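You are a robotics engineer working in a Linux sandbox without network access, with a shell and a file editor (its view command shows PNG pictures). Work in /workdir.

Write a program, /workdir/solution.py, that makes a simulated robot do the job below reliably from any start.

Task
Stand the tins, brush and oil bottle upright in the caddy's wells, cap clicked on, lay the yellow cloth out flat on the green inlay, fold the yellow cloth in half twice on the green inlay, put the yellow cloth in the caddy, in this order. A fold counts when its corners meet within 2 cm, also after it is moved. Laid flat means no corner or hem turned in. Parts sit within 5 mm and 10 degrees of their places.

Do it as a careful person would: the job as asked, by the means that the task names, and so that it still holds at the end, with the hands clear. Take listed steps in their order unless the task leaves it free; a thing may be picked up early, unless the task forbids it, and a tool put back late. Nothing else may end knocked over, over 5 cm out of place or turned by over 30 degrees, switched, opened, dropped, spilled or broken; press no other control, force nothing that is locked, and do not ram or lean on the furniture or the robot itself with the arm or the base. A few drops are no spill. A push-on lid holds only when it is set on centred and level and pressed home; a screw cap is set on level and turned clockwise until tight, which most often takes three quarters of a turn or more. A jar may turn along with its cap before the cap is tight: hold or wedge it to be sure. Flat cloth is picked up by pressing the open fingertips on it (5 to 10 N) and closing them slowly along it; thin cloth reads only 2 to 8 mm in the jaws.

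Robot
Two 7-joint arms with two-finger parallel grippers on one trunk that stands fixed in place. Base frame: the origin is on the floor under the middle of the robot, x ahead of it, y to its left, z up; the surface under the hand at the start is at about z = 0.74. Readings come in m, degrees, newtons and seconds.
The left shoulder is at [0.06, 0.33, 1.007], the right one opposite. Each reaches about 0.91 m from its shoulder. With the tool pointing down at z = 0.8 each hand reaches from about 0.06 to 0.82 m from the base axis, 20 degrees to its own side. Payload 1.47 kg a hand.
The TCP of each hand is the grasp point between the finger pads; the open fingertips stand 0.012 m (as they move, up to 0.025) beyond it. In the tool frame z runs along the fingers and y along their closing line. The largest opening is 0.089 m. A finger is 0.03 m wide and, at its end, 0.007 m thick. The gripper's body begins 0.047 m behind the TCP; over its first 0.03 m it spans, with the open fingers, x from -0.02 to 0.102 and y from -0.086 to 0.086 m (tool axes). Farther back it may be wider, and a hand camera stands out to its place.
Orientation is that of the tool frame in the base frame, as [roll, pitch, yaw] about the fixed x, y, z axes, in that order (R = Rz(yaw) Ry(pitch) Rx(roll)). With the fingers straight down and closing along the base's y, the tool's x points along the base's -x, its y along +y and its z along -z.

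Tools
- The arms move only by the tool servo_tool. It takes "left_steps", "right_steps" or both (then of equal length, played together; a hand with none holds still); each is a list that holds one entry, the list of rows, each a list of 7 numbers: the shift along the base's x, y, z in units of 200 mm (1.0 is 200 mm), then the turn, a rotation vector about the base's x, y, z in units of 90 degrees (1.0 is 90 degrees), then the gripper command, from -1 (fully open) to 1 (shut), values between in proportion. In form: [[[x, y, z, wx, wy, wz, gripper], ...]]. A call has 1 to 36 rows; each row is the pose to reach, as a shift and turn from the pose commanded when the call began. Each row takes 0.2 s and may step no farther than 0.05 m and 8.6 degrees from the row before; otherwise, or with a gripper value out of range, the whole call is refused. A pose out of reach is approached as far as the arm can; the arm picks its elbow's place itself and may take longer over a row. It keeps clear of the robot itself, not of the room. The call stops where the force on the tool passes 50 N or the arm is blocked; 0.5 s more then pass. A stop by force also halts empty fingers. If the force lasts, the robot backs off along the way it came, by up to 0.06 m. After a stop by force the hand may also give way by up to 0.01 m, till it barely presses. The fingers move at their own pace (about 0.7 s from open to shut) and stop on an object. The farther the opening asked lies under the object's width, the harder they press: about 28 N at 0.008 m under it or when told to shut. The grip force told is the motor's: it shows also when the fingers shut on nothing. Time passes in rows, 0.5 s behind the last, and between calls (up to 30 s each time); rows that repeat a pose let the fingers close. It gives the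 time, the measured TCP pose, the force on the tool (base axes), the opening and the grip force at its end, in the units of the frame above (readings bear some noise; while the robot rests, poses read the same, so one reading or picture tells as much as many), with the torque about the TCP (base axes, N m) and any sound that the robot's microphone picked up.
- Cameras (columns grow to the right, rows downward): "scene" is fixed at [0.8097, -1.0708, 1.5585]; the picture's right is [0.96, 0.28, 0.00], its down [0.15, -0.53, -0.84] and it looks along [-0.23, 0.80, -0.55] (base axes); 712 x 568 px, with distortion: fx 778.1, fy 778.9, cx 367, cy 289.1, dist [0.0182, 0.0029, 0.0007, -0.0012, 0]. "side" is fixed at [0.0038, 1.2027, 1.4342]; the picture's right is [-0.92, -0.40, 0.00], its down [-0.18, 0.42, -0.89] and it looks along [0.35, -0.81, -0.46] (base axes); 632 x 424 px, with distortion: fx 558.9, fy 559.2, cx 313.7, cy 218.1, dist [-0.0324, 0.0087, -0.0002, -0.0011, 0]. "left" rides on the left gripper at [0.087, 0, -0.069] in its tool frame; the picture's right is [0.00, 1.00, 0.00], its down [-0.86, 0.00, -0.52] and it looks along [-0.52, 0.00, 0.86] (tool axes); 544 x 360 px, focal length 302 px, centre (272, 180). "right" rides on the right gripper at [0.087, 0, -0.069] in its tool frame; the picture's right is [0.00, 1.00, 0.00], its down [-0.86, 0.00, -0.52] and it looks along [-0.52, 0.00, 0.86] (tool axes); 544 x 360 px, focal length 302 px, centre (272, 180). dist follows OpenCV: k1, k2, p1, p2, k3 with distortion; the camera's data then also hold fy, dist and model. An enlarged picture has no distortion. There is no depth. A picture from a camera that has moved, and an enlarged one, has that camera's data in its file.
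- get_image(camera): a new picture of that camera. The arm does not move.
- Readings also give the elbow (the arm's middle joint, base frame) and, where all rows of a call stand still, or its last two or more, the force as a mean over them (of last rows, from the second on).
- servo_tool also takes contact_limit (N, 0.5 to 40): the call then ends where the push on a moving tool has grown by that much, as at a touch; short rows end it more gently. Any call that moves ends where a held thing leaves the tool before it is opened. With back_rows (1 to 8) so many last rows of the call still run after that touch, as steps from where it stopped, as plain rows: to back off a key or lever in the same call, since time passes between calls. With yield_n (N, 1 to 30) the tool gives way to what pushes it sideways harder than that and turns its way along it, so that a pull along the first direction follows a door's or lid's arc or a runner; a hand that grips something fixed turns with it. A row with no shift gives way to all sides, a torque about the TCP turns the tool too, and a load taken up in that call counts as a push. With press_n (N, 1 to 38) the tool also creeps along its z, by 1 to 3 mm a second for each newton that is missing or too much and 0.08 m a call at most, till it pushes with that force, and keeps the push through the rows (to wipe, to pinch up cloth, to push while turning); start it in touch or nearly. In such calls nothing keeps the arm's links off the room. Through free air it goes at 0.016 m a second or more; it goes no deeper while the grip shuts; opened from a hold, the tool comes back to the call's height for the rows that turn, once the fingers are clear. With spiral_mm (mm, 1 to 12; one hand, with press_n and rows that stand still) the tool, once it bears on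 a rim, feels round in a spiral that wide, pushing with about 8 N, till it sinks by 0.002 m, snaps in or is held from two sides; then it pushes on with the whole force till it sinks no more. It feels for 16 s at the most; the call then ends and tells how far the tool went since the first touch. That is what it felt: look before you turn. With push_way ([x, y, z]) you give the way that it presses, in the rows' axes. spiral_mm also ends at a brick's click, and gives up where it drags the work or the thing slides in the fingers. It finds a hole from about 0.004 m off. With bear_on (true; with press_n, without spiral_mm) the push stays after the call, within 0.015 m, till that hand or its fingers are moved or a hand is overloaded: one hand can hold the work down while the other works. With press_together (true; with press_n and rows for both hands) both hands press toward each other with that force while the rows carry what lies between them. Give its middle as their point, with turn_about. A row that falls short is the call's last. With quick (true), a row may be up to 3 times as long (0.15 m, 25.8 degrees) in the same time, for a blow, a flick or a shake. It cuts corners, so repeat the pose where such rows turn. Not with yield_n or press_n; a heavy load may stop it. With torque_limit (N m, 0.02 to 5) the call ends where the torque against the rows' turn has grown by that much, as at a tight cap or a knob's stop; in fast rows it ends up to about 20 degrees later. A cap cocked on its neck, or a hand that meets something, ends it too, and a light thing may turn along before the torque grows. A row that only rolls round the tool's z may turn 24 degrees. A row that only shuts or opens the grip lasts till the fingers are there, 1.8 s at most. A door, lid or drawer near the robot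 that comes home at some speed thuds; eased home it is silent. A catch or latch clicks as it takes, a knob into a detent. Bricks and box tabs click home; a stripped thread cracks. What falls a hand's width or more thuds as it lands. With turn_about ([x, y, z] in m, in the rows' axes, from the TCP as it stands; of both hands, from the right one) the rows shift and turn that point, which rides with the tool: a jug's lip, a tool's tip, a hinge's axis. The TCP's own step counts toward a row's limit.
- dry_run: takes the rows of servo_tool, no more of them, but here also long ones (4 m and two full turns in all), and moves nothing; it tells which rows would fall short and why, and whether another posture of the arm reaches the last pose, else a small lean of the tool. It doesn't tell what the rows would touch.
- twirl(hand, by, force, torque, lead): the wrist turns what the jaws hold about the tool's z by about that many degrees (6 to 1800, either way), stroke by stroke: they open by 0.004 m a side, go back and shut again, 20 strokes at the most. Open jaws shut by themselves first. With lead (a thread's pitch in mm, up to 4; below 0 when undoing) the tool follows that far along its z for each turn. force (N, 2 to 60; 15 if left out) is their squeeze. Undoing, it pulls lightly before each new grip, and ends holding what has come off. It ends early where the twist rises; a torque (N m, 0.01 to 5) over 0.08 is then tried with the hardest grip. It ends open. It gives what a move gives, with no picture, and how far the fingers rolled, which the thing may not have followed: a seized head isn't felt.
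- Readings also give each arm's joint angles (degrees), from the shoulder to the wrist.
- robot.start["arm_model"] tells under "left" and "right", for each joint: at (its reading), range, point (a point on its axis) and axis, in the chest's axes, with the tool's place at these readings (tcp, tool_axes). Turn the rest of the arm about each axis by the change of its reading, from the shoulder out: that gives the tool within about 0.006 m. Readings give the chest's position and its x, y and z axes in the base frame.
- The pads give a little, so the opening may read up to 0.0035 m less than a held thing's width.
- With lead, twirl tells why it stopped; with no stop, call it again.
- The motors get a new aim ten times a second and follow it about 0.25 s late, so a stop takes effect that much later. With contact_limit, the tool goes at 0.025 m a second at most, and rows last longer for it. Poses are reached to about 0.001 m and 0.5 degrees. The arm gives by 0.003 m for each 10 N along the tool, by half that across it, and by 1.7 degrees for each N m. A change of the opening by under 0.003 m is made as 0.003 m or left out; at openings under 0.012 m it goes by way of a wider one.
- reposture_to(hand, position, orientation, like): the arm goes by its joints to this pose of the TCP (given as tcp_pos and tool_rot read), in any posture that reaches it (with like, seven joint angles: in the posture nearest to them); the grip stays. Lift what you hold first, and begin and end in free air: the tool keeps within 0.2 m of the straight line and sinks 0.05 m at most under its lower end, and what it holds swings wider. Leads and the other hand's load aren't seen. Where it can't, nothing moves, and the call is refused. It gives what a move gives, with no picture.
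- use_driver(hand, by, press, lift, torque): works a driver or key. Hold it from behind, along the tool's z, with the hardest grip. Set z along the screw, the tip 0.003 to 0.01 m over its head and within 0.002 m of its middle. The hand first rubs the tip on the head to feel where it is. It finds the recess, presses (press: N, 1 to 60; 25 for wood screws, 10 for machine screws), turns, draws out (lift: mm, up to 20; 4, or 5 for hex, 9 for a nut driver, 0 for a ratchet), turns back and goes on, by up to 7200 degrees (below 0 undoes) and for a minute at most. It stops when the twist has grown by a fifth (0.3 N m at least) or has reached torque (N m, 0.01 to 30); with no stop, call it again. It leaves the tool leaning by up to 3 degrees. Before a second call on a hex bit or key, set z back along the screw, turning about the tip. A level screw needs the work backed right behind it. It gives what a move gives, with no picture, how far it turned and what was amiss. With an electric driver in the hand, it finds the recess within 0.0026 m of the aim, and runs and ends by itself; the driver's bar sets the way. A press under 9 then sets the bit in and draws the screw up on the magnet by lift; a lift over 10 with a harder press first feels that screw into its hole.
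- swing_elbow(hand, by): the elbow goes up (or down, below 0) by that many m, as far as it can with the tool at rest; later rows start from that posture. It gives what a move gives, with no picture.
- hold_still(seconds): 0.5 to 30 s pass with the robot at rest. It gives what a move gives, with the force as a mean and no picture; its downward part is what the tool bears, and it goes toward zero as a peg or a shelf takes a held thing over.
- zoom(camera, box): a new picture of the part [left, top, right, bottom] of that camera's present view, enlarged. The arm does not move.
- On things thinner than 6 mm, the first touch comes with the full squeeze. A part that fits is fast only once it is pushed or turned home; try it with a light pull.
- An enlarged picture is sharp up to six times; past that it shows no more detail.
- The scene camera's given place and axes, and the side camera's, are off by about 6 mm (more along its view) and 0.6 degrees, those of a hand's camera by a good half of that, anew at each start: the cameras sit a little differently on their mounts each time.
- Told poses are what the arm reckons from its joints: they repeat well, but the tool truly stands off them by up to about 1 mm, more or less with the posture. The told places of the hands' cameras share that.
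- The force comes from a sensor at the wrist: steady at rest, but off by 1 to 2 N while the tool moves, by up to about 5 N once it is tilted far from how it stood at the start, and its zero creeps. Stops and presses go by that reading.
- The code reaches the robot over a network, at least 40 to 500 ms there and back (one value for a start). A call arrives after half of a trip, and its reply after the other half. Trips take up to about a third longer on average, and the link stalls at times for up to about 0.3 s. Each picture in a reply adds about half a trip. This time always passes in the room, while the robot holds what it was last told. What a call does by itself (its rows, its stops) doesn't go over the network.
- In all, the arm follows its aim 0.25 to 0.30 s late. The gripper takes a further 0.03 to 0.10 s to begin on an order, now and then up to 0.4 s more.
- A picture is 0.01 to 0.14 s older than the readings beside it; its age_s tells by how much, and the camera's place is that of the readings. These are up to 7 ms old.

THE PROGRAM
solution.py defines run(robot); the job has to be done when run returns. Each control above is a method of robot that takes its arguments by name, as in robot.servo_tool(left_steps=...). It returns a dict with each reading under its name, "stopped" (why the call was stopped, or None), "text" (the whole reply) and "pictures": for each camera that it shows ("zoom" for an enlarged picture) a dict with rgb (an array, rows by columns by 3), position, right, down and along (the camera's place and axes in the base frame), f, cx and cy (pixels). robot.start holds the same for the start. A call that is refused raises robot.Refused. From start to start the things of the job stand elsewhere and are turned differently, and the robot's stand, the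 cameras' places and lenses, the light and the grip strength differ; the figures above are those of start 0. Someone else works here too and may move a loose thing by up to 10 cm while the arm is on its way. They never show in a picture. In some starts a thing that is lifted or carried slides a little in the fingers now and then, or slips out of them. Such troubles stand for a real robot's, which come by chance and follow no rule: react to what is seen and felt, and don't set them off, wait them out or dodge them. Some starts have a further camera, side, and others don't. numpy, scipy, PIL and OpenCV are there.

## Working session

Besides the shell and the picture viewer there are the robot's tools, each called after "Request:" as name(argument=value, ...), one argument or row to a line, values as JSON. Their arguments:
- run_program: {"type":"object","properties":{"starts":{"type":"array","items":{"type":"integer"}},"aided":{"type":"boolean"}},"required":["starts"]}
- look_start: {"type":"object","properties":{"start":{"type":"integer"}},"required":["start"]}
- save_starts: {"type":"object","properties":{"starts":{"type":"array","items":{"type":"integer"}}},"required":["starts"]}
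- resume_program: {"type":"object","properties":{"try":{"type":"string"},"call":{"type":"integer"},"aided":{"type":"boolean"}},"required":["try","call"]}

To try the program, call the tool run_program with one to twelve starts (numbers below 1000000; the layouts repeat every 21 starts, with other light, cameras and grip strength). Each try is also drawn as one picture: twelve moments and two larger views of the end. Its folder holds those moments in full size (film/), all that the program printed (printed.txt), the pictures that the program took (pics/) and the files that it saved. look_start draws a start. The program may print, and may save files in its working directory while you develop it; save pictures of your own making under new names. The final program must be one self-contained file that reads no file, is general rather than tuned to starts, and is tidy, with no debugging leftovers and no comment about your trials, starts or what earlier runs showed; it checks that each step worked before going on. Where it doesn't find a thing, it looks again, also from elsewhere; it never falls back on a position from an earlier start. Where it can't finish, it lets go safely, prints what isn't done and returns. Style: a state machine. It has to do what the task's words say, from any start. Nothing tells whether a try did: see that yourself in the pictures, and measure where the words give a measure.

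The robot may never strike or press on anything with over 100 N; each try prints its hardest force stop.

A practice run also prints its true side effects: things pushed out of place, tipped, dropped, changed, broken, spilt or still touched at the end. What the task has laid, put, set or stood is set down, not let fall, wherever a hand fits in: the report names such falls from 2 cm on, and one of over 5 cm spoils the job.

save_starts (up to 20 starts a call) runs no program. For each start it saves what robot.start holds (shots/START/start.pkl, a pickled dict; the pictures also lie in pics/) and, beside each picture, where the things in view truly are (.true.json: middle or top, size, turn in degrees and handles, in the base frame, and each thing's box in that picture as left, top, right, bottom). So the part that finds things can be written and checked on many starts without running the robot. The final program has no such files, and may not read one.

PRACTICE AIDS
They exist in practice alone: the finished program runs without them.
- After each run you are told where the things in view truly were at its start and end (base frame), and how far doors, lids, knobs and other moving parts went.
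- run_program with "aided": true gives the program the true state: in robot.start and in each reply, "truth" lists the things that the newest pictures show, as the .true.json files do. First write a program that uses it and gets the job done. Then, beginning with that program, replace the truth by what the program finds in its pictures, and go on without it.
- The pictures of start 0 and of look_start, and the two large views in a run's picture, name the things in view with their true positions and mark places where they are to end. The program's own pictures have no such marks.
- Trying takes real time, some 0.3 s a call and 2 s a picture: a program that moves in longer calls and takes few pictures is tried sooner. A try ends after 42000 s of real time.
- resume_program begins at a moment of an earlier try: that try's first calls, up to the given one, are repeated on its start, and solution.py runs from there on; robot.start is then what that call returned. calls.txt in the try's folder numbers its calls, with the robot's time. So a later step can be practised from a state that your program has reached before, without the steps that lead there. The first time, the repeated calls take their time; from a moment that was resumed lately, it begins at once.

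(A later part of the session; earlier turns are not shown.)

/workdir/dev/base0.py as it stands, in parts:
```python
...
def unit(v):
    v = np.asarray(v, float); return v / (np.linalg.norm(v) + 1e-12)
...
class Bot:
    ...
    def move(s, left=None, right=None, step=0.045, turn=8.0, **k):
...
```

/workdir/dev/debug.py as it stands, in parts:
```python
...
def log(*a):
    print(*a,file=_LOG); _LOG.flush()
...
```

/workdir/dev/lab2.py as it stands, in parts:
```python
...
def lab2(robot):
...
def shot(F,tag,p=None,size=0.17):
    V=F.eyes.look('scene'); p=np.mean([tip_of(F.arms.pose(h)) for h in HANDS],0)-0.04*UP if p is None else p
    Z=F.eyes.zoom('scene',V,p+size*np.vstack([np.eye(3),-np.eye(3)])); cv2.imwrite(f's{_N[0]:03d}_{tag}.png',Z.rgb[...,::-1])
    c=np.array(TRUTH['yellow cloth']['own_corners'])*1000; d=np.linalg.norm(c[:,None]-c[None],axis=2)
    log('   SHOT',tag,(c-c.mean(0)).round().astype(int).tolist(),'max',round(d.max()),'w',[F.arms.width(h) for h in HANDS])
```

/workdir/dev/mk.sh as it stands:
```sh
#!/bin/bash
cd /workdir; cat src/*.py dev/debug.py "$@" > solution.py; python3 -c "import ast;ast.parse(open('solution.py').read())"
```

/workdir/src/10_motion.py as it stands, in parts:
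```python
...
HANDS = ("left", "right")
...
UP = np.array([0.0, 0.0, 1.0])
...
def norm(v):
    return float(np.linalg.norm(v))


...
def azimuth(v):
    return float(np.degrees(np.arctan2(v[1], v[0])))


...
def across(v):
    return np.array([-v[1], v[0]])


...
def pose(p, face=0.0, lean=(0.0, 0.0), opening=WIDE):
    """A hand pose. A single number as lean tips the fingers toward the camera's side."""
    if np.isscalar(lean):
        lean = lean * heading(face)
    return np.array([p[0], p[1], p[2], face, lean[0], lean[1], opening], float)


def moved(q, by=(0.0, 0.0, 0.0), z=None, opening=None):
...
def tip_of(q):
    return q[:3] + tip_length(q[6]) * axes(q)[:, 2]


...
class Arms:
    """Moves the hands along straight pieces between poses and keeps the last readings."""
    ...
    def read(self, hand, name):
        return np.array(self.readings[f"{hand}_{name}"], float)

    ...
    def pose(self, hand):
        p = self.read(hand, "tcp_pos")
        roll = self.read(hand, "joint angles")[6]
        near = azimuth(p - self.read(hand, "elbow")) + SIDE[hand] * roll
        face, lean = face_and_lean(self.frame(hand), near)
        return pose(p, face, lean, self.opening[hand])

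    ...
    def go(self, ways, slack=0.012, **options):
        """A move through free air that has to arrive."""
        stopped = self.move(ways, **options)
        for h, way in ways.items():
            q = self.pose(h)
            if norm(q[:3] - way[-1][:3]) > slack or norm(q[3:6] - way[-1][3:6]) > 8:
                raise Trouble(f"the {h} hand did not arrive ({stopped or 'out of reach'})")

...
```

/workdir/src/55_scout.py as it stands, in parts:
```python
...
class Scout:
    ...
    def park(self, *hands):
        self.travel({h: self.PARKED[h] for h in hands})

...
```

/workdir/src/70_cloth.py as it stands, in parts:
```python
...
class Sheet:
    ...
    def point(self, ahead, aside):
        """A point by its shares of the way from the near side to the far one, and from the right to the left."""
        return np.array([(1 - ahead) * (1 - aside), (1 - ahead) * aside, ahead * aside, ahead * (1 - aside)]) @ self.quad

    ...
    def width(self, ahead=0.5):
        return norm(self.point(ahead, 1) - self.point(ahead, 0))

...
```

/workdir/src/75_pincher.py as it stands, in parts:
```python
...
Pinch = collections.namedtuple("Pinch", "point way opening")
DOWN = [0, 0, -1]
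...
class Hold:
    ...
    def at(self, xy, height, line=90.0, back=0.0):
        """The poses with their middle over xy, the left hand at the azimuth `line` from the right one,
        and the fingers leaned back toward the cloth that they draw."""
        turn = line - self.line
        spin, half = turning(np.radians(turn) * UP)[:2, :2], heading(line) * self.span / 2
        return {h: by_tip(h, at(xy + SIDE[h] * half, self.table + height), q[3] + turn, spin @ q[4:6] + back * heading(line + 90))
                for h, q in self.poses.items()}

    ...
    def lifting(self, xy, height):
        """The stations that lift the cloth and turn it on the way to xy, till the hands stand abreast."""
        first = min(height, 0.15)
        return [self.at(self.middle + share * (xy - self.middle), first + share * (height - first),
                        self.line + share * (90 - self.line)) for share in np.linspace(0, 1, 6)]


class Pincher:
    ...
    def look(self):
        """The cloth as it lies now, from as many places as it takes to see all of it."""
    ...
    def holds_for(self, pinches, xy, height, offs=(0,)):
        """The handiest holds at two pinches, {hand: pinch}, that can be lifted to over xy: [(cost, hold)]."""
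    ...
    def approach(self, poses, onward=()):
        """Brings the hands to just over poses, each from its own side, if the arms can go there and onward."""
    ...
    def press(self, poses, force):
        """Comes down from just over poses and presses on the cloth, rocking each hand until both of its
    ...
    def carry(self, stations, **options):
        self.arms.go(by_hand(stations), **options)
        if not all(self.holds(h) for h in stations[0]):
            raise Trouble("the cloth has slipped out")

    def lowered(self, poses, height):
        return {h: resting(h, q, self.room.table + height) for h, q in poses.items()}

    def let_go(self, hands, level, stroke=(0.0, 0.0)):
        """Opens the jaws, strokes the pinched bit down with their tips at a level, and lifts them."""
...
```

```bash
cd /workdir; cat dev/m25.py; echo; cat dev/m24.py; for r in 080 081 082; do echo == $r; tail -3 runs/${r}_start9/solution.py | cut -c1-200; ls runs/${r}_start9 | grep -v pkl | tr '\n' ' '; grep -v "^#\|press " runs/${r}_start9/log.txt | cut -c1-220 | head -40; done
```

```text
def cs(F):
    F.arms.call('get_image',camera='scene'); return np.array(TRUTH['yellow cloth']['own_corners'])*1000
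def trial(F,v,S,t,n):
    A=F.arms; table=F.room.table; lo,up,lup,llo=v['order']; side=t['side']; h='right' if side==0 else 'left'
    line=unit(S.point(0.5,1-side)-S.point(0.5,side)); aside=unit(S.point(1,side)-S.point(0,side)); w=t.get('w',0.056); b=S.point(0,side)+t['x']*aside
    q=pinching(Pinch(b+t.get('inset',0.018)*line,azimuth(aside),w),table,wrap(azimuth(line)+180),0)
    F.scout.park('left' if h=='right' else 'right'); F.approach({h:q}); c0=cs(F); ims=[]; log('RES',t)
    def shot(tag):
        V=F.eyes.look(h); m=at(b,tip_of(A.pose(h))[2]+0.012)
        Z=F.eyes.zoom(h,V,np.array([m+(s*0.036,0,z) for s in (-1,1) for z in (-0.016,0.022)]))
        d=(np.array(TRUTH['yellow cloth']['own_corners'])*1000-c0)[[[lo,up],[llo,lup]][side],:2]@aside
        s=f"{tag} w{A.width(h)*1000:.1f} g{A.read(h,'finger_force'):.0f} {d.round().astype(int).tolist()}"; log('RES  ',s)
        im=cv2.resize(np.ascontiguousarray(Z.rgb[::-1,::-1,::-1]),(360,238),interpolation=cv2.INTER_AREA); cv2.putText(im,s,(5,20),0,0.55,(255,255,255),1); ims.append(im)
    reading=F.press({h:q},t.get('f',4.5)); P=dict(press_n=reading,push_way=DOWN)
    for o in t.get('steps',(0.024,0.013,0.0)):
        k=max(2,int((A.opening[h]-o)/0.006))
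        A.move({h:[moved(A.pose(h),opening=A.opening[h]+(o-A.opening[h])*i/k) for i in (*range(1,k+1),k)]},**P); shot(f'{o*1000:.0f}')
    if A.read(h,'finger_force')<16: A.move({h:[moved(A.pose(h),opening=o) for o in (0.007,0,0)]})
    F.lift([h],0.02); shot('lift')
    A.move({h:[moved(A.pose(h),-0.017*UP)]}); A.move({h:[A.pose(h)]*3},**P)
    F.unpinch({h:moved(q,opening=w+0.006)},reading)
    A.move({h:[moved(A.pose(h),0.04*UP)]})
    return np.hstack(ims)
def run(robot):
    v,J,A,F=lab2(robot); S=F.look(); rows=[]
    for n,t in enumerate(v['trials']):
        rows.append(trial(F,v,S,t,n)); cv2.imwrite('pinch.png',np.vstack(rows))

def cs(F):
    F.arms.call('get_image',camera='scene'); return np.array(TRUTH['yellow cloth']['own_corners'])*1000
def trial(F,v,t,n):
    A=F.arms; table=F.room.table; S=F.look(); lo,up,lup,llo=v['order']
    a,b=S.point(1,0.5),S.point(0,0.5); line=unit(a-b); aside=across(line); w=t.get('w',0.056); b=b+t.get('dy',0)*aside
    q=pinching(Pinch(b+t.get('inset',0.018)*line,azimuth(aside),w),table,azimuth(line)+180,-t.get('lean',0))
    F.scout.park('left'); F.approach({'right':q}); c0=cs(F); ims=[]; log('RES',t,(c0[[lo,up,lup,llo]]-[*(b*1000),741]).round().tolist())
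    def shot(tag):
        V=F.eyes.look('right'); m=at(b,tip_of(A.pose('right'))[2]+0.012)
        Z=F.eyes.zoom('right',V,np.array([m+(0,s*0.036,z) for s in (-1,1) for z in (-0.016,0.022)]))
        d=(np.array(TRUTH['yellow cloth']['own_corners'])*1000-c0)[[lo,up,lup,llo],:2]@aside*[1,1,-1,-1]
        s=f"{tag} w{A.width('right')*1000:.1f} g{A.read('right','finger_force'):.0f} {d.round().astype(int).tolist()}"; log('RES  ',s)
        im=cv2.resize(np.ascontiguousarray(Z.rgb[::-1,::-1,::-1]),(480,318),interpolation=cv2.INTER_AREA); cv2.putText(im,s,(5,20),0,0.55,(255,255,255),1); ims.append(im)
    reading=F.press({'right':q},t.get('f',4.5)); P=dict(press_n=reading,push_way=DOWN); shot('press')
    for o in t.get('steps',(0.036,0.024,0.018,0.013,0.009,0.0)):
        k=max(2,int((A.opening['right']-o)/0.006))
        A.move({'right':[moved(A.pose('right'),opening=A.opening['right']+(o-A.opening['right'])*i/k) for i in (*range(1,k+1),k)]},**P); shot(f'{o*1000:.0f}')
    if A.read('right','finger_force')<16: A.move({'right':[moved(A.pose('right'),opening=o) for o in (0.007,0,0)]})
    F.lift(['right'],0.02); shot('lift')
    A.move({'right':[moved(A.pose('right'),-0.017*UP)]}); A.move({'right':[A.pose('right')]*3},**P)
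    F.unpinch({'right':moved(q,opening=w+0.006)},reading); shot('open')
    A.move({'right':[moved(A.pose('right'),0.04*UP)]})
    while len(ims)%3: ims.append(ims[0]*0)
    cv2.imwrite(f'pinch{n}.png',np.vstack([np.hstack(ims[k:k+3]) for k in range(0,len(ims),3)]))
def run(robot):
    v,J,A,F=lab2(robot)
    for n,t in enumerate(v['trials']): trial(F,v,t,n)
== 080
def run(robot):
    v,J,A,F=lab2(robot)
    for n,t in enumerate(v['trials']): trial(F,v,t,n)
calls.txt film film.png log.txt pics pinch0.png pinch1.png printed.txt solution.py JOB {'run': '079_start9', 'call': 110, 'order': [2, 1, 0, 3], 'trials': [{}, {}]}
   inlay 0.307 -0.129 0.29400000000000004 0 [0.54868176, -0.27042677, 0.76477614] 0.15790664794848885 [-0.0018733219488191967, -0.0017039004967375712, 0.004560665706310373, 0.0017871893606833888, 0.00024717513119658125, 
   caddy [0.54868176, -0.27042677, 0.76477614] 0.15790664794848885 1.0 [-0.00177447, -0.0009133, 0.00138272, 0.00297467, -0.0019998, 0.0018079]
   kept 0 look
   SHEET k0 area 0.510 L [209, 206] W [301, 298] short  over [-22, -50, -70] | open 0.5 c [[25, 349, 0], [27, 57, 0], [31, 50, 0], [30, 346, 0]] pairs [6, 8, 292, 296, 299, 289]
RES {} [[8.0, -151.0, 0.0], [4.0, -144.0, 0.0], [2.0, 148.0, 0.0], [7.0, 145.0, 0.0]]
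RES   36 w34.5 g1 [11, 12, 10, 10]
RES   24 w22.8 g0 [19, 21, 16, 16]
RES   18 w17.7 g1 [22, 24, 18, 18]
RES   13 w13.2 g3 [22, 27, 19, 19]
RES   9 w12.3 g13 [22, 27, 20, 19]
RES   0 w11.1 g29 [22, 28, 21, 19]
   PINCH 0.0 [0.0111] [[180.5, 0.201, -0.098, 0.0]]
RES   lift w11.1 g28 [22, 30, 21, 19]
RES   open w61.5 g0 [4, 12, 2, -1]
   kept 1 look
   SHEET k1 area 0.506 L [207, 206] W [296, 300] short  over [-17, -49, -68] | open 0.5 c [[22, 347, 0], [19, 69, 1], [27, 54, 0], [30, 347, 0]] pairs [8, 17, 278, 293, 293, 278]
RES {} [[6.0, -148.0, 0.0], [-2.0, -133.0, 1.0], [1.0, 145.0, 0.0], [9.0, 145.0, 0.0]]
RES   36 w33.9 g1 [12, 13, 9, 9]
RES   24 w22.8 g1 [19, 21, 16, 16]
RES   18 w17.7 g1 [20, 21, 18, 18]
RES   13 w13.5 g2 [20, 22, 17, 18]
RES   9 w12.3 g12 [20, 22, 17, 18]
RES   0 w11.1 g28 [20, 22, 17, 18]
   PINCH 0.0 [0.0111] [[180.0, -0.4, -0.0, 0.0]]
RES   lift w11.1 g28 [19, 21, 15, 15]
RES   open w61.5 g0 [2, 3, -4, -3]
== 081
    v,J,A,F=lab2(robot); S=F.look(); rows=[]
    for n,t in enumerate(v['trials']):
        rows.append(trial(F,v,S,t,n)); cv2.imwrite('pinch.png',np.vstack(rows))
calls.txt film film.png log.txt pics pinch.png printed.txt solution.py JOB {'run': '079_start9', 'call': 110, 'order': [2, 1, 0, 3], 'trials': [{'side': 0, 'x': 0.06}, {'side': 1, 'x': 0.066}, {'side': 0, 'x': 0.125, 'w': 0.062}, {'side': 1, 'x': 0.131, 'w': 0.044}]}
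   inlay 0.307 -0.129 0.29400000000000004 0 [0.54868176, -0.27042677, 0.76477614] 0.15790664794848885 [-0.0018733219488191967, -0.0017039004967375712, 0.004560665706310373, 0.0017871893606833888, 0.00024717513119658125, 
   caddy [0.54868176, -0.27042677, 0.76477614] 0.15790664794848885 1.0 [-0.00177447, -0.0009133, 0.00138272, 0.00297467, -0.0019998, 0.0018079]
   kept 0 look
   SHEET k0 area 0.510 L [208, 206] W [301, 298] short  over [-22, -49, -70] | open 0.5 c [[25, 349, 0], [27, 57, 0], [31, 50, 0], [30, 346, 0]] pairs [6, 8, 292, 296, 299, 289]
RES {'side': 0, 'x': 0.06}
RES   24 w23.1 g0 [18, 17]
RES   13 w12.3 g3 [18, 21]
RES   0 w6.3 g3 [13, 25]
   PINCH 0.0 [0.0039] [[-89.899, -0.7, 0.099, 0.0]]
RES   lift w3.9 g28 [17, 33]
RES {'side': 1, 'x': 0.066}
RES   24 w22.8 g0 [20, 19]
RES   13 w13.2 g3 [19, 23]
RES   0 w10.8 g27 [20, 25]
   PINCH 0.0 [0.0108] [[90.4, 0.2, 0.001, 0.0]]
RES   lift w10.8 g27 [16, 25]
RES {'side': 0, 'x': 0.125, 'w': 0.062}
RES   24 w22.8 g1 [25, 23]
RES   13 w13.5 g3 [24, 21]
RES   0 w11.1 g26 [23, 21]
   PINCH 0.0 [0.0108] [[-89.9, -0.2, -0.1, 0.0]]
RES   lift w10.8 g26 [22, 20]
RES {'side': 1, 'x': 0.131, 'w': 0.044}
RES   24 w22.5 g1 [-3, 8]
RES   13 w12.0 g1 [-3, 11]
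RES   0 w3.9 g28 [2, 16]
   PINCH 0.0 [0.0039] [[90.4, -0.5, -0.003, 0.0]]
RES   lift w3.9 g28 [3, 15]
== 082
def run(robot):
    v,J,A,F=lab2(robot)
    for n,t in enumerate(v['trials']): trial(F,v,t,n)
calls.txt film film.png log.txt pics pinch0.png pinch1.png printed.txt solution.py JOB {'run': '079_start9', 'call': 110, 'order': [2, 1, 0, 3], 'trials': [{'w': 0.072, 'steps': (0.04, 0.026, 0.02, 0.015, 0.01, 0.0)}, {'w': 0.072, 'dy': 0.003, 'steps': (0.04, 0.026, 0.02, 0.015, 0.01, 0.0)}]}
   inlay 0.307 -0.129 0.29400000000000004 0 [0.54868176, -0.27042677, 0.76477614] 0.15790664794848885 [-0.0018733219488191967, -0.0017039004967375712, 0.004560665706310373, 0.0017871893606833888, 0.00024717513119658125, 
   caddy [0.54868176, -0.27042677, 0.76477614] 0.15790664794848885 1.0 [-0.00177447, -0.0009133, 0.00138272, 0.00297467, -0.0019998, 0.0018079]
   kept 0 look
   SHEET k0 area 0.510 L [208, 206] W [301, 298] short  over [-22, -49, -70] | open 0.5 c [[25, 349, 0], [27, 57, 0], [31, 50, 0], [30, 346, 0]] pairs [6, 8, 292, 296, 299, 289]
RES {'w': 0.072, 'steps': (0.04, 0.026, 0.02, 0.015, 0.01, 0.0)} [[7.0, -151.0, 0.0], [3.0, -144.0, 0.0], [1.0, 148.0, 0.0], [6.0, 145.0, 0.0]]
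RES   40 w38.4 g0 [21, 22, 15, 15]
RES   26 w24.0 g1 [28, 30, 24, 24]
RES   20 w19.5 g1 [29, 32, 26, 26]
RES   15 w14.1 g1 [31, 36, 29, 29]
RES   10 w9.6 g1 [30, 36, 32, 31]
RES   0 w4.8 g3 [30, 36, 36, 34]
   PINCH 0.0 [0.0039] [[180.2, 0.001, -0.3, 0.0]]
RES   lift w3.9 g24 [25, 37, 43, 40]
RES   open w77.7 g0 [-2, 9, 9, 8]
   kept 1 look
   SHEET k1 area 0.508 L [209, 208] W [295, 300] short  over [-17, -47, -69] | open 0.5 c [[16, 340, 0], [22, 66, 0], [28, 48, 0], [22, 338, 0]] pairs [6, 19, 274, 290, 292, 272]
RES {'w': 0.072, 'dy': 0.003, 'steps': (0.04, 0.026, 0.02, 0.015, 0.01, 0.0)} [[8.0, -150.0, 0.0], [2.0, -132.0, 0.0], [-4.0, 142.0, 0.0], [2.0, 140.0, 0.0]]
RES   40 w39.6 g0 [19, 18, 14, 13]
RES   26 w24.3 g1 [29, 27, 23, 22]
RES   20 w19.5 g1 [29, 28, 23, 23]
RES   15 w14.7 g2 [30, 28, 24, 24]
RES   10 w9.6 g1 [29, 27, 24, 24]
RES   0 w4.8 g3 [27, 22, 27, 26]
   PINCH 0.0 [0.0039] [[182.2, 0.092, 0.204, 0.0]]
RES   lift w3.9 g24 [25, 22, 34, 33]
RES   open w77.7 g0 [-4, -7, 4, 4]
```

```bash
cd /workdir; sed -n 1,400p dev/old_folder.py | grep -n "def \|\"\"\"" | head -80; ls runs | sed 's/_start.*//' | uniq | tr '\n' ' '
```

```text
12:def pinching(pinch, level, face, lean):
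13:    """The pose whose fingertips rest on both sides of the pinch's point."""
21:def tip_of(q):
26:    def __init__(self, scout):
33:    def overview(self, xy):
39:    def find_inlay(self):
47:    def look(self, tag=''):
48:        """The cloth as it lies now, from as many places as it takes to see all of it."""
68:    def snap(self, tag):
76:    def stances(self, hand, pinch, turn=0.0, square=False):
77:        """Poses for a pinch with their costs, cheapest first; the hand has to be free to turn on by `turn`."""
89:    def pair(self, pinches, turn=0.0, square=False):
90:        """The best poses for two pinches, {hand: pinch}, that keep the arms apart: (cost, {hand: pose})."""
102:    def holds(self, hand):
105:    def pinch(self, poses, press=7, drift=np.zeros(3), lift=0.025):
106:        """Presses the open fingertips on the cloth, shuts them slowly and lifts it a little."""
122:    def resting(self, hand, q, height, by=(0.0, 0.0), opening=0.0, level=None):
123:        """The pose with its tips shifted, and its lowest point at a height over the table."""
128:    def let_go(self, outwards, height, slide, level=None):
129:        """Opens the jaws just over the table and strokes the pinched bit outward with them."""
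138:    def set_down(self, hands=HANDS):
139:        """Lowers whatever the hands hold onto the inlay, where they are, and lets go."""
143:    def jaws(self, tag, hands=HANDS):
150:    def corner_pinch(self, corner, toward):
151:        """A pinch in a corner that closes square to its side that leads toward another corner."""
158:    def choose(self, sheet):
159:        """The two corners to lift, the cloth's own that end a short side if they show: their poses, and the turn."""
182:    def held(self, faces, x, height, span, y=None):
187:    def follow(self, way, **options):
192:    def draw_on(self, faces, span, hang, end, height):
193:        """Lets the hanging cloth down before the table's edge and draws it over that onto the inlay."""
201:    def spread(self, sheet):
202:        """Lifts the cloth by two corners, pulls it taut and draws it over the table's edge onto the inlay."""
224:    def is_flat(self, sheet):
231:    def fold(self, ends, length, opening, press, steer):
232:        """Pinches up the cloth at both ends of a line, so that its halves hang together, and draws them
233:        over the table's edge onto the inlay; with `steer`, on round a bend until the fold faces the caddy."""
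253:        def held(xy, height, by):
279:    def fold_first(self, sheet):
283:    def fold_second(self, sheet):
289:    def stow(self, sheet):
290:        """Takes the folded cloth by the middle of its spine and draws it over the caddy's side into the tray."""
304:        def over(y, height):
312:def logtips(self, tag):
003 004 005 006 007 008 009 010 011 012 013 014 015 016 017 018 019 020 021 022 023 024 025 026 027 028 029 030 031 032 033 034 035 036 037 038 039 040 041 042 043 044 045 046 047 048 049 050 051 052 053 054 055 056 057 058 059 060 061 062 063 064 065 066 067 068 069 070 071 072 073 074 075 076 077 078 079 080 081 082 083 
```

```bash
cd /workdir; for s in 3 4 7 8 9 10 12 13 14 16 17; do echo == $s; grep -v "^#\|press \|kept" runs/079_start$s/log.txt | grep -B2 -A9 -m1 "===== fold_cloth " | grep "SHEET\|pinched\|NIP\|laid" | cut -c1-230; done; cat dev/crn.py | head -30; cat dev/sheets.py
```

```text
== 3
   NIP 5.5 [0.0024, 0.0024]
    pinched [[438, 344, 8], [416, 51, 15], [57, 60, 12], [62, 353, 11]] tips [[249, 330, 15], [238, 73, 12]]
   SHEET k6 area 0.510 L [207, 208] W [302, 297] short  over [-21, -43, -75] | open 0.5 c [[27, 346, 4], [29, 49, 0], [31, 49, 11], [25, 341, 13]] pairs [10, 11, 297, 292, 297, 292]
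== 4
   NIP 5.5 [0.0025, 0.0025]
    pinched [[486, 333, 4], [408, 64, 18], [53, 120, 0], [124, 397, 16]] tips [[298, 355, 15], [243, 105, 12]]
   SHEET k7 area 0.512 L [209, 209] W [301, 295] short  over [-21, -42, -75] | open 0.49 c [[28, 343, 0], [32, 50, 0], [26, 43, 0], [32, 330, 18]] pairs [23, 9, 293, 288, 300, 281]
== 7
   NIP 5.5 [0.0023, 0.0023]
    pinched [[431, 337, 13], [430, 50, 14], [65, 34, 0], [62, 324, 0]] tips [[248, 314, 13], [253, 55, 13]]
   SHEET k7 area 0.515 L [208, 210] W [301, 298] short  over [-20, -45, -72] | open 0.5 c [[29, 351, 0], [31, 56, 0], [29, 51, 0], [25, 341, 4]] pairs [11, 5, 295, 290, 300, 285]
== 8
   NIP 5.5 [0.0023, 0.0023]
    pinched [[413, 343, 14], [411, 46, 13], [40, 48, 0], [43, 343, 0]] tips [[232, 322, 14], [226, 63, 14]]
   SHEET k8 area 0.511 L [208, 207] W [301, 298] short  over [-25, -45, -75] | open 0.51 c [[28, 349, 0], [32, 50, 0], [33, 48, 1], [26, 341, 1]] pairs [8, 2, 299, 293, 301, 291]
== 9
   NIP 5.5 [0.0024, 0.0024]
    pinched [[51, 343, 0], [56, 51, 0], [423, 51, 14], [426, 317, 0]] tips [[240, 326, 14], [243, 69, 14]]
   SHEET k3 area 0.507 L [208, 206] W [298, 297] short  over [-22, -48, -74] | open 0.49 c [[24, 346, 1], [29, 53, 1], [29, 47, 0], [28, 345, 0]] pairs [4, 6, 293, 298, 299, 292]
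== 10
   SHEET k3 area 1.004 L [415, 413] W [295, 295] short [-3, -1, 2, 2, -1, -3, -2, -2] over [-23, -47, -79] | open 0.99 c [[22, 345, 0], [25, 49, 0], [430, 47, 14], [430, 340, 11]] pairs [408, 405, 296, 293, 505, 499]
   NIP 5.5 [0.0024, 0.0024]
    pinched [[41, 345, 0], [45, 48, 0], [415, 47, 14], [414, 341, 11]] tips [[232, 326, 15], [233, 68, 14]]
   SHEET k4 area 0.511 L [209, 207] W [300, 298] short  over [-25, -45, -75] | open 0.51 c [[26, 345, 0], [31, 51, 1], [32, 44, 0], [30, 341, 0]] pairs [6, 7, 294, 297, 301, 290]
== 12
   NIP 5.5 [0.0024, 0.0024]
    pinched [[50, 61, 6], [64, 350, 14], [434, 344, 0], [428, 55, 8]] tips [[245, 334, 13], [237, 73, 15]]
   SHEET k11 area 0.514 L [210, 208] W [299, 301] short  over [-22, -49, -71] | open 0.52 c [[26, 55, 11], [41, 339, 19], [31, 348, 5], [26, 54, 0]] pairs [11, 19, 285, 294, 293, 286]
== 13
   NIP 5.5 [0.0023, 0.0023]
    pinched [[64, 20, 8], [50, 297, 21], [408, 343, 14], [433, 65, 0]] tips [[227, 308, 14], [249, 50, 13]]
   SHEET k13 area 0.510 L [208, 207] W [300, 299] short  over [-26, -49, -69] | open 0.51 c [[31, 58, 16], [42, 332, 23], [31, 352, 0], [33, 62, 11]] pairs [7, 32, 274, 290, 294, 270]
== 14
   SHEET k4 area 1.002 L [413, 415] W [294, 295] short [-1, -3, 3, 2, -1, 2, -4, -4] over [-16, -37, -78] | open 0.98 c [[20, 40, 3], [22, 332, 14], [425, 341, 11], [427, 46, 13]] pairs [407, 403, 292, 295, 505, 496]
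   NIP 5.5 [0.0023, 0.0023]
    pinched [[39, 39, 3], [41, 331, 14], [409, 343, 11], [411, 45, 14]] tips [[224, 318, 14], [227, 59, 15]]
   SHEET k5 area 0.511 L [207, 209] W [299, 299] short  over [-25, -47, -72] | open 0.52 c [[30, 52, 5], [33, 341, 16], [28, 349, 0], [32, 49, 0]] pairs [6, 19, 289, 300, 297, 292]
== 16
   NIP 5.5 [0.0023, 0.0023]
    pinched [[416, 50, 4], [414, 342, 15], [57, 364, 7], [40, 74, 9]] tips [[242, 337, 14], [228, 79, 15]]
   SHEET k7 area 0.510 L [207, 206] W [300, 300] short  over [-27, -48, -72] | open 0.51 c [[29, 48, 5], [30, 346, 0], [34, 346, 10], [31, 55, 12]] pairs [10, 11, 298, 291, 298, 291]
== 17
   NIP 5.5 [0.0025, 0.0025]
    pinched [[59, 386, 7], [26, 93, 0], [405, 47, 0], [426, 331, 11]] tips [[243, 345, 14], [215, 87, 14]]
   SHEET k6 area 0.508 L [208, 204] W [299, 300] short  over [-25, -45, -73] | open 0.51 c [[27, 345, 14], [29, 53, 0], [31, 48, 0], [38, 335, 1]] pairs [20, 5, 292, 287, 297, 282]
"corner crops: crn.py RUN:k,k"
exec(open('/workdir/dev/sheets.py').read().split("if __name__")[0])
rows=[]
for a in sys.argv[1:]:
    run,ks=a.split(':')
    for k in ks.split(','):
        Vs,plan,o,t=plan_of(run,int(k)); row=[]
        C=sorted(t['own_corners'],key=lambda c:(225+45-azimuth(np.array(c)-np.mean(t['own_corners'],0)))%360)
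        for c in C:
            P=Plan(np.array(c[:2])-0.035,np.array(c[:2])+0.035,0.0004)
            V=next((v for v in Vs if v.shows(np.array([c]),4)[0]),Vs[0]); im=np.ascontiguousarray(P.lay(V,0.742)[0][...,::-1])
            cv2.circle(im,tuple(P.index(V.on_level(V.project(np.array(c)),0.742))[::-1].astype(int)),3,(0,0,255),1)
            im=np.ascontiguousarray(im[::-1,::-1]); cv2.putText(im,f"{run.split('start')[1]}:{k} z{(c[2]-0.741)*1000:.0f}",(3,14),0,0.45,(255,255,255),1); row.append(im[:174,:174])
        rows.append(np.hstack(row))
if len(rows)%2: rows.append(0*rows[0])
cv2.imwrite('/tmp/a.png',np.vstack([np.hstack(rows[i:i+2]) for i in range(0,len(rows),2)]))
"montage of the looks of a run: sheets.py RUN k k k"
exec(open('/workdir/dev/ld.py').read())
def plan_of(run,k,cell=0.002):
    f=glob.glob(f'/workdir/runs/{run}/k{k:02d}_*.pkl')[0]; (views,o),t=pickle.load(open(f,'rb'))
    Vs=[]
    for d in views: v=View.__new__(View); v.__dict__.update(d); Vs.append(v)
    plan=Plan((o[0]-0.06,o[1]-0.1),(o[0]+0.54,o[1]+0.46),cell)
    return Vs,plan,o,t
if __name__=='__main__':
    out=[]
    for a in sys.argv[1:]:
        run,ks=a.split(':')
        for k in ks.split(','):
            Vs,plan,o,t=plan_of(run,int(k)); S=Sheet.find(Vs,plan,0.742); im=np.ascontiguousarray(S.picture[...,::-1])
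            for c in (t['own_corners'] if t else []): cv2.circle(im,tuple(plan.index(c)[::-1].astype(int)),3,(0,0,255),1)
            im=np.ascontiguousarray(im[::-1,::-1]); cv2.putText(im,f"{run.split('start')[1]}:{k}",(3,14),0,0.5,(255,255,255),1); out.append(im)
    while len(out)%5: out.append(0*out[0])
    cv2.imwrite('/tmp/a.png',np.vstack([np.hstack(out[i:i+5]) for i in range(0,len(out),5)]))
```

```bash
cd /workdir; cat > dev/m27.py <<'EOF'
GAP={'left':0.0,'right':0.0}
_steps=Arms.steps
Arms.steps=lambda self,hand,rows:_steps(self,hand,[moved(q,opening=max(q[6],GAP[hand])) for q in rows])
def cl(F,tag,size=0.13,p=None):
    shot(F,tag,p,size); o=np.array([F.inlay.near,F.inlay.right,0.741]); c=(np.array(TRUTH['yellow cloth']['own_corners'])-o)*1000
    t=(tip_of(F.arms.pose(F.oh))-o)*1000
    log('RES',tag,c.round().astype(int).tolist(),'n',np.linalg.norm(c-t,axis=1).round().astype(int).tolist(),'max',round(np.linalg.norm(c[:,None]-c[None],axis=2).max()),[(F.arms.width(h),float(F.arms.read(h,'finger_force'))) for h in HANDS])
def run(robot):
    v,J,A,F=lab2(robot); S=F.look(); F.holds=lambda h:True
    near,y=F.inlay.near,F.inlay.right+0.23; top=v.get('top',-1); F.oh=HANDS[top>0]
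    far_end,near_end=S.point(1,0.5),S.point(0,0.5); line=unit(far_end-near_end); w=v.get('w',0.072)
    left,right=(far_end-0.04*line,near_end+v.get('inset',0.018)*line)[::top]; aside=unit(across(left-right))
    pinches={'left':Pinch(left+v.get('dy',0)*aside,azimuth(aside),w),'right':Pinch(right+v.get('dy',0)*aside,azimuth(aside),w)}
    xy=np.array([near-0.01,y]); hold=F.holds_for(pinches,xy,0.16)[0][1]; F.approach(hold.poses,hold.lifting(xy,0.16)); cl(F,'before')
    reading=F.press(hold.poses,v.get('f',4.5)); gap=v.get('gap',0.0055)
    A.move({h:[moved(A.pose(h),opening=w+(gap-w)*s) for s in (*np.linspace(0,1,9),1,1)] for h in HANDS},press_n=reading,push_way=DOWN)
    GAP.update(left=gap,right=gap); cl(F,'nip')
    A.go({h:[moved(A.pose(h),s*0.015*UP) for s in (0.4,1)] for h in HANDS}); cl(F,'lift')
    F.carry([hold.at(hold.middle,0.16,hold.line)]+hold.lifting(xy,0.16)[1:],step=0.025); cl(F,'hang')
    for height in (0.16,0.05): F.carry([hold.at((near-0.09,y),height,back=15)]*2,step=0.025)
    way=[hold.at((near+x,y),height,back=15) for x,height in ((0.01,0.036),(0.094,0.025),(0.145,0.02))]
    F.carry(way+[F.lowered(way[-1],0.008)],step=0.02); cl(F,'laid')
    F.let_go(HANDS,F.room.table+0.01); GAP.update(left=0,right=0); F.scout.park('right'); cl(F,'free',0.11,at((near+0.09,y),0.745))
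EOF
echo "dict(run='079_start9',call=110,gap=0.0055)" > dev/jobs.txt; : > dev/variant.txt; dev/mk.sh dev/lab2.py dev/m27.py
```

```text
(no output)
```

Request:
resume_program(
  try="079_start9",
  call=110,
  aided=true,
)

```text
start 9: the program ran to its end; ended at 268 s after 35 calls; force stops 0; side effects: none; picture: runs/084_start9/film.png
truly, at the start (base frame, m): polish tin middle [0.358, -0.185, 0.762], turned -168.0 degrees; wax tin middle [0.33, -0.364, 0.762], turned 113.0 degrees; oil bottle middle [0.333, -0.301, 0.782], turned 73.0 degrees; dusting brush middle [0.463, -0.07, 0.748], turned 13.0 degrees; black bottle cap middle [0.326, -0.44, 0.749], turned 136.0 degrees; yellow cloth middle [0.486, 0.041, 0.757], its own corners [[0.405, 0.061, 0.741], [0.372, 0.008, 0.762], [0.581, -0.027, 0.741], [0.606, 0.154, 0.742]], 31% lying open; green inlay top [0.588, 0.227, 0.74], turned -90.0 degrees; caddy top [0.548, -0.238, 0.745], turned -90.0 degrees; caddy middle [0.548, -0.27, 0.753], turned -90.0 degrees
truly, at the end (base frame, m): polish tin middle [0.358, -0.185, 0.762], turned -168.0 degrees; wax tin middle [0.33, -0.364, 0.762], turned 113.0 degrees; oil bottle middle [0.333, -0.301, 0.782], turned 73.0 degrees; dusting brush middle [0.546, -0.433, 0.748], turned -88.0 degrees; black bottle cap middle [0.326, -0.44, 0.749], turned 136.0 degrees; yellow cloth middle [0.403, 0.089, 0.744], its own corners [[0.339, 0.191, 0.741], [0.332, 0.187, 0.743], [0.318, 0.176, 0.741], [0.338, 0.186, 0.742]], 26% lying open; green inlay top [0.588, 0.227, 0.74], turned -90.0 degrees; caddy top [0.548, -0.238, 0.745], turned -90.0 degrees; blue t-shirt middle [0.495, 0.382, 0.762], its own corners (two of the hem, then the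 upper outer ends) [[0.444, 0.359, 0.743], [0.499, 0.388, 0.742], [0.527, 0.32, 0.741], [0.451, 0.497, 0.741]], the middle of its top edge [0.54, 0.417, 0.742], 22% lying open; caddy middle [0.548, -0.27, 0.753], turned -90.0 degrees
```

```bash
cd /workdir; cat > dev/mont.py <<'EOF'
import sys,glob,cv2,numpy as np
fs=sorted(sum([glob.glob(p) for p in sys.argv[2:]],[])); n=int(sys.argv[1]); W=1200//n
ims=[]
for f in fs:
    im=cv2.imread(f); im=cv2.resize(im,(W,int(W*0.8)),interpolation=cv2.INTER_AREA); cv2.putText(im,f.split('/')[-1][:-4],(4,16),0,0.55,(255,255,255),1); ims.append(im)
while len(ims)%n: ims.append(0*ims[0])
cv2.imwrite('/tmp/a.png',np.vstack([np.hstack(ims[i:i+n]) for i in range(0,len(ims),n)]))
EOF
r=$(ls -d runs/* | tail -1); grep RES $r/log.txt; python3 dev/mont.py 3 "$r/s0*.png"
```

```text
RES before [[25, 349, 0], [27, 57, 0], [31, 50, 0], [30, 346, 0]] n [153, 146, 153, 149] max 299 [(0.0723, 0.1), (0.0723, 0.0)]
RES nip [[23, 319, 1], [27, 85, 0], [32, 75, 0], [30, 318, 0]] n [120, 117, 126, 118] max 244 [(0.0048, 4.0), (0.0051, 5.6)]
RES lift [[21, 316, 1], [28, 83, 0], [34, 72, 0], [28, 315, 0]] n [118, 120, 130, 116] max 244 [(0.0048, 3.3), (0.0045, 3.8)]
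RES hang [[-2, 321, 42], [-16, 317, 41], [-11, 303, 21], [-2, 316, 43]] n [118, 118, 137, 116] max 29 [(0.0048, 3.1), (0.0045, 3.9)]
RES laid [[37, 322, 0], [28, 318, 1], [16, 307, 0], [36, 317, 1]] n [111, 119, 130, 111] max 26 [(0.0051, 4.8), (0.0048, 4.2)]
RES free [[32, 320, 0], [25, 316, 2], [11, 305, 0], [31, 315, 1]] n [131, 135, 148, 130] max 26 [(0.0204, 0.0), (0.0888, 0.0)]
```

```bash
cd /workdir; ls runs | tail -2; grep RES runs/084_start9/log.txt; ls /tmp/a.png
```

```text
083_start9
084_start9
RES before [[25, 349, 0], [27, 57, 0], [31, 50, 0], [30, 346, 0]] n [153, 146, 153, 149] max 299 [(0.0723, 0.1), (0.0723, 0.0)]
RES nip [[23, 319, 1], [27, 85, 0], [32, 75, 0], [30, 318, 0]] n [120, 117, 126, 118] max 244 [(0.0048, 4.0), (0.0051, 5.6)]
RES lift [[21, 316, 1], [28, 83, 0], [34, 72, 0], [28, 315, 0]] n [118, 120, 130, 116] max 244 [(0.0048, 3.3), (0.0045, 3.8)]
RES hang [[-2, 321, 42], [-16, 317, 41], [-11, 303, 21], [-2, 316, 43]] n [118, 118, 137, 116] max 29 [(0.0048, 3.1), (0.0045, 3.9)]
RES laid [[37, 322, 0], [28, 318, 1], [16, 307, 0], [36, 317, 1]] n [111, 119, 130, 111] max 26 [(0.0051, 4.8), (0.0048, 4.2)]
RES free [[32, 320, 0], [25, 316, 2], [11, 305, 0], [31, 315, 1]] n [131, 135, 148, 130] max 26 [(0.0204, 0.0), (0.0888, 0.0)]
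/tmp/a.png
```

View /tmp/a.png

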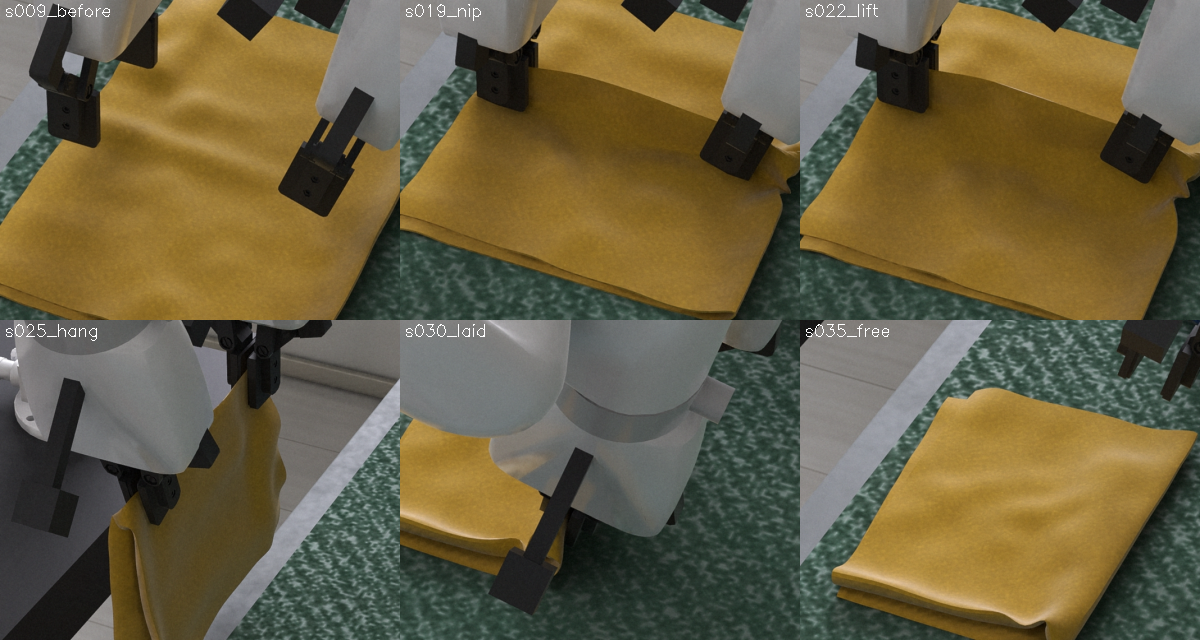

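```bash
cd /workdir; cat src/50_room.py | sed -n 60,151p; cat src/55_scout.py | sed -n 1,75p; sed -n 84,92p runs/079_start9/calls.txt; grep -n "^#8[5-9] \|^#9[0-2] \|=====" runs/079_start9/log.txt | cut -c1-150 | sed -n 1,24p
```

```text
                view.correct(x[4:])
            return self.top + x[:3] + p @ (turning(x[3] * UP) @ self.frame).T

        x, share = fit_edges(views, lambda *_: (points, tangents @ self.frame.T), carry,
                             spread or (slide, slide, 0.0002, 4 * slide), slide)
        return Caddy(self.top + x[:3], self.yaw + np.degrees(x[3])), share, x[4:]

    @classmethod
    def find(cls, view, table, filled=()):
        """The caddy, if the picture shows most of it."""
        plan = Plan((0.15, -0.85), (1.15, 0.45), 0.003)
        teal = view.sample(view.colours["teal"], plan.points(table + cls.HEIGHT)) > 0.5
        for piece in pieces(opened(closed(teal, 3), 2), 1000)[:2]:
            middle, size, angle = cv2.minAreaRect(outline(piece).astype(np.float32))
            if np.abs(np.sort(size) * plan.cell - 2 * cls.HALF).max() < 0.03:
                top = at(plan.place(middle), table + cls.HEIGHT)
                fits = [cls(top, wrap(angle + 90 * k)).fit([view], 0.012, filled) for k in range(4)]
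                caddy, share, _ = max(fits, key=lambda fit: fit[1])
                if share > 0.45:
                    return caddy
        return None


class Room:
    """What is known of the table: its height, the caddy and the places of the parts."""

    def __init__(self):
        self.table = 0.74
        self.caddy = None
        self.places = {}
        self.stowed = []

    def goal(self, shape):
        if shape is CAP:
            return self.goal(BOTTLE)[0] + UP * (CAP_SEAT - BOTTLE.length / 2 + CAP.length / 2), UP
        return self.caddy.well(shape) + UP * shape.length / 2, UP

    def set_caddy(self, caddy):
        self.caddy = caddy
        self.places.update({shape: self.goal(shape) for shape in self.stowed})

    def clearance(self, centres, radii=0.0, without=None):
        """From spheres to the nearest thing, leaving out the part named."""
        distances = [centres[..., 2] - self.table, self.caddy.distance(centres)]
        distances += [shape.distance(place, centres) for shape, place in self.places.items() if shape is not without]
        return float((np.min(distances, axis=0) - radii).min())

    def resting(self, shape, xy, axis):
        """The centres that the shape has when it rests over the points xy."""
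        centres = np.concatenate([xy, np.full((len(xy), 1), self.table)], 1)
        caddy = self.caddy
        inside = (np.abs(caddy.local(centres)[:, :2]) < caddy.HALF).all(1)
        sunk = caddy.over_tray(centres)
        for owner, (_, radius) in caddy.WELLS.items():
            if standing(axis) and radius > shape.hold.width / 2:
                sunk |= np.linalg.norm(xy - caddy.well(owner)[:2], axis=1) < radius - shape.radius + 0.005
        centres[:, 2] += inside * caddy.HEIGHT - sunk * caddy.DEPTH + shape.half_height(axis)
        return centres

    def seeds(self, shape, views):
        """Patches of the shape's colours and of about its size: (view, pixel, height along the shape)."""
        points, _, areas, colours = shape.skin
        keys = sorted(set(colours) & {"red", "cream", "yellow", "blue", "black"})
        for view, colour, least in itertools.product(views, keys, (0.4, 0.9)):
            _, _, stats, middles = cv2.connectedComponentsWithStats((view.colours[colour] > least).astype(np.uint8))
            band = colours == colour
            spots = view.on_level(middles, self.table + 0.02)
            size = stats[:, cv2.CC_STAT_AREA] * (np.linalg.norm(spots - view.position, axis=1) / view.focal[0]) ** 2
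            ratio = np.abs(np.log(size / (0.12 * areas[band].sum()) + 1e-9))
            near = (np.abs(spots[:, :2] - [0.62, -0.1]) < [0.42, 0.6]).all(1)
            for k in [k for k in np.argsort(ratio) if ratio[k] < 1.7 and near[k]][:5]:
                yield view, middles[k], np.average(points[band, 2], weights=areas[band])

    def search(self, shape, views):
        """Places where the shape may rest, by the pictures' colours: [(likeness, place)], best first."""
        grid = np.stack(np.meshgrid(*[np.linspace(-1, 1, 7)] * 2), -1).reshape(-1, 2)

        def best_near(xy, axis, span):
            centres = self.resting(shape, xy + span * grid, axis)
            seeing = [view for view in views if view.sees(centres).mean() > 0.7]
            scores = sum((shape.likeness(view, centres, axis) for view in seeing), np.zeros(len(grid)))
            return scores.max() / (len(seeing) + 0.3 * (len(views) > 1) + 1e-9), (centres[np.argmax(scores)], axis)

        found, tried = [], collections.defaultdict(list)
        for (view, pixel, height), axis in itertools.product(self.seeds(shape, views), shape.resting_axes()):
            spot = view.on_level(pixel, self.table + shape.half_height(axis) + height * axis[2]) - height * axis
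            if all(norm(spot - other) > 0.005 for other in tried[tuple(axis)]):
                tried[tuple(axis)].append(spot)
                found.append(best_near(spot[:2], axis, 0.01))
        found = [max((best_near(centre[:2], turning(np.radians(turn) * UP) @ axis, 0.003) for turn in (0, -5, 5)), key=lambda f: f[0])
                 for _, (centre, axis) in sorted(found, key=lambda f: -f[0])[:16]]
        return sorted(found, key=lambda f: -f[0])


# ----------------------------------------------------------------------------
# Looking about with the hands' cameras
# ----------------------------------------------------------------------------

class Scout:
    PARKED = {"left": pose((0.36, 0.38, 1.08)), "right": pose((0.36, -0.38, 1.08))}
    LOOKOUTS = (((0.55, -0.27), 90), ((0.47, -0.2), 0), ((0.42, -0.33), -90),
                ((0.5, 0.0), 60), ((0.72, -0.3), 0), ((0.7, 0.0), 20))
    MOUNTING = (0.003, 0.003, 0.006, 0.006, 0.006, 0.006)

    def __init__(self, arms, eyes, room):
        self.arms, self.eyes, self.room = arms, eyes, room

    def way_to(self, goals, height=0.11, via=None):
        """The stations that take one or both hands to poses, over the top of everything on the table."""
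        def raised(q):
            return moved(q, UP * max(0, self.room.table + height - lowest(q)))

        starts = {h: self.arms.pose(h) for h in goals}
        stations = [{h: raised(poses[h]) for h in goals} for poses in (starts, via, goals) if poses]
        stations[0] = {h: drawn_in(h, q) for h, q in stations[0].items()}
        way = stations[:1] * 2 if any(stations[0][h][2] > starts[h][2] + 0.005 for h in goals) else []
        for a, b in zip(stations, stations[1:]):
            count = max(int(max(norm(b[h][:3] - a[h][:3]) / 0.13, norm(b[h][3:6] - a[h][3:6]) / 40)) + 1 for h in goals)
            way += [{h: drawn_in(h, raised(a[h] + (b[h] - a[h]) * k / count)) for h in goals} for k in range(1, count)]
            way += [b]
        if any(stations[-1][h][2] > goals[h][2] for h in goals):
            way += [stations[-1], goals]
        return way

    def travel(self, goals, height=0.11):
        self.arms.go(by_hand(self.way_to(goals, height)))
        for hand, q in goals.items():
            if q[6] == WIDE and lowest(q) > self.room.table + 0.25 and self.arms.is_wound_up(hand):
                self.arms.reposture(hand)

    def park(self, *hands):
        self.travel({h: self.PARKED[h] for h in hands})

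    def view_of(self, hand, target, distance, slants=(0, -15, -30), faces=range(-135, 136, 15)):
        """Goes to the handiest pose that looks at the target and takes a picture; None if there is none."""
        now, options = self.arms.pose(hand), []
        for (rank, slant), face in itertools.product(enumerate(slants), faces):
            q = viewing(target, distance, wrap(face), slant)
            q[2] += max(0, self.room.table + 0.105 - lowest(q))
            options.append((strain(hand, q) + rank + abs(q[3] - now[3]) / 400 + abs(q[3]) / 300, q))
        for _, q in sorted((o for o in options if o[0] < np.inf), key=lambda o: o[0])[:3]:
            try:
                self.travel({hand: q})
            except Trouble:
                continue
            return self.eyes.look(hand)
        return None

    def lookout(self, k):
        xy, face = self.LOOKOUTS[k]
        return self.view_of("right", at(xy, self.room.table), 0.48, (0,), (face, face / 2))

    def find_caddy(self):
        """Looks until the caddy shows; returns it with the picture."""
        for k in range(len(self.LOOKOUTS)):
            view = self.lookout(k)
            caddy = view and Caddy.find(view, self.room.table, self.room.stowed)
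            if caddy:
                return caddy, view
        raise Trouble("the caddy was not found")

    def measure_caddy(self):
        """Measures the caddy's place from several sides; the first time, also the table's height
        and the right camera's mounting error."""
        room = self.room
        caddy, first = self.find_caddy()
        views = [self.view_of("right", caddy.point(0, -0.07), 0.27, slants, faces)
84 162.0 s get_image
85 163.7 s servo_tool
86 164.0 s get_image
87 167.0 s servo_tool
88 167.2 s get_image
89 167.9 s get_image
90 168.2 s dry_run
91 174.4 s servo_tool
92 175.5 s servo_tool
1:===== get_ready None 0
19:===== find_inlay None 16
29:===== look_at_cloth None 23
36:===== judge_cloth None 27
37:===== spread_cloth None 27
70:===== look_at_cloth None 47
80:===== judge_cloth None 52
81:===== spread_cloth None 52
131:===== look_at_cloth None 81
135:#85 servo_tool t=163.7 real1  n3 L[0.3179, 0.0515, 1.115][0, 31, 0] F[0.1, 0.3, 0.3] w0.0888 g0.2
136:#86 get_image t=None real1 {'camera': 'left'}
137:#87 servo_tool t=167.0 real2  n6 L[0.5681, 0.0507, 1.1151][0, 31, 0] F[-0.2, 0.2, 0.0] w0.0888 g0.0
138:#88 get_image t=None real1 {'camera': 'left'}
141:===== judge_cloth None 88
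142:===== square_cloth None 88
143:===== fold_cloth None 88
144:#89 get_image t=None real1 {'camera': 'scene'}
145:#90 dry_run t=None real0 every row is in reach
146:#91 servo_tool t=174.4 real5  n23 L[0.5487, 0.197, 0.7916][-89, 0, 0] F[0.1, -0.2, 0.0] w0.0429 g0.0 n23 R[0.5491, -0.0599, 0.793][91, 0, 0] F[0.1
148:#92 servo_tool t=175.5 real1  n2 L[0.5476, 0.1966, 0.7751][-89, 0, 0] F[0.0, 0.1, 0.4] w0.0429 g0.1 n2 R[0.5505, -0.0593, 0.7743][91, 0, 0] F[-0.1
171:===== look_at_cloth None 105
179:===== fold_cloth_again None 110
```

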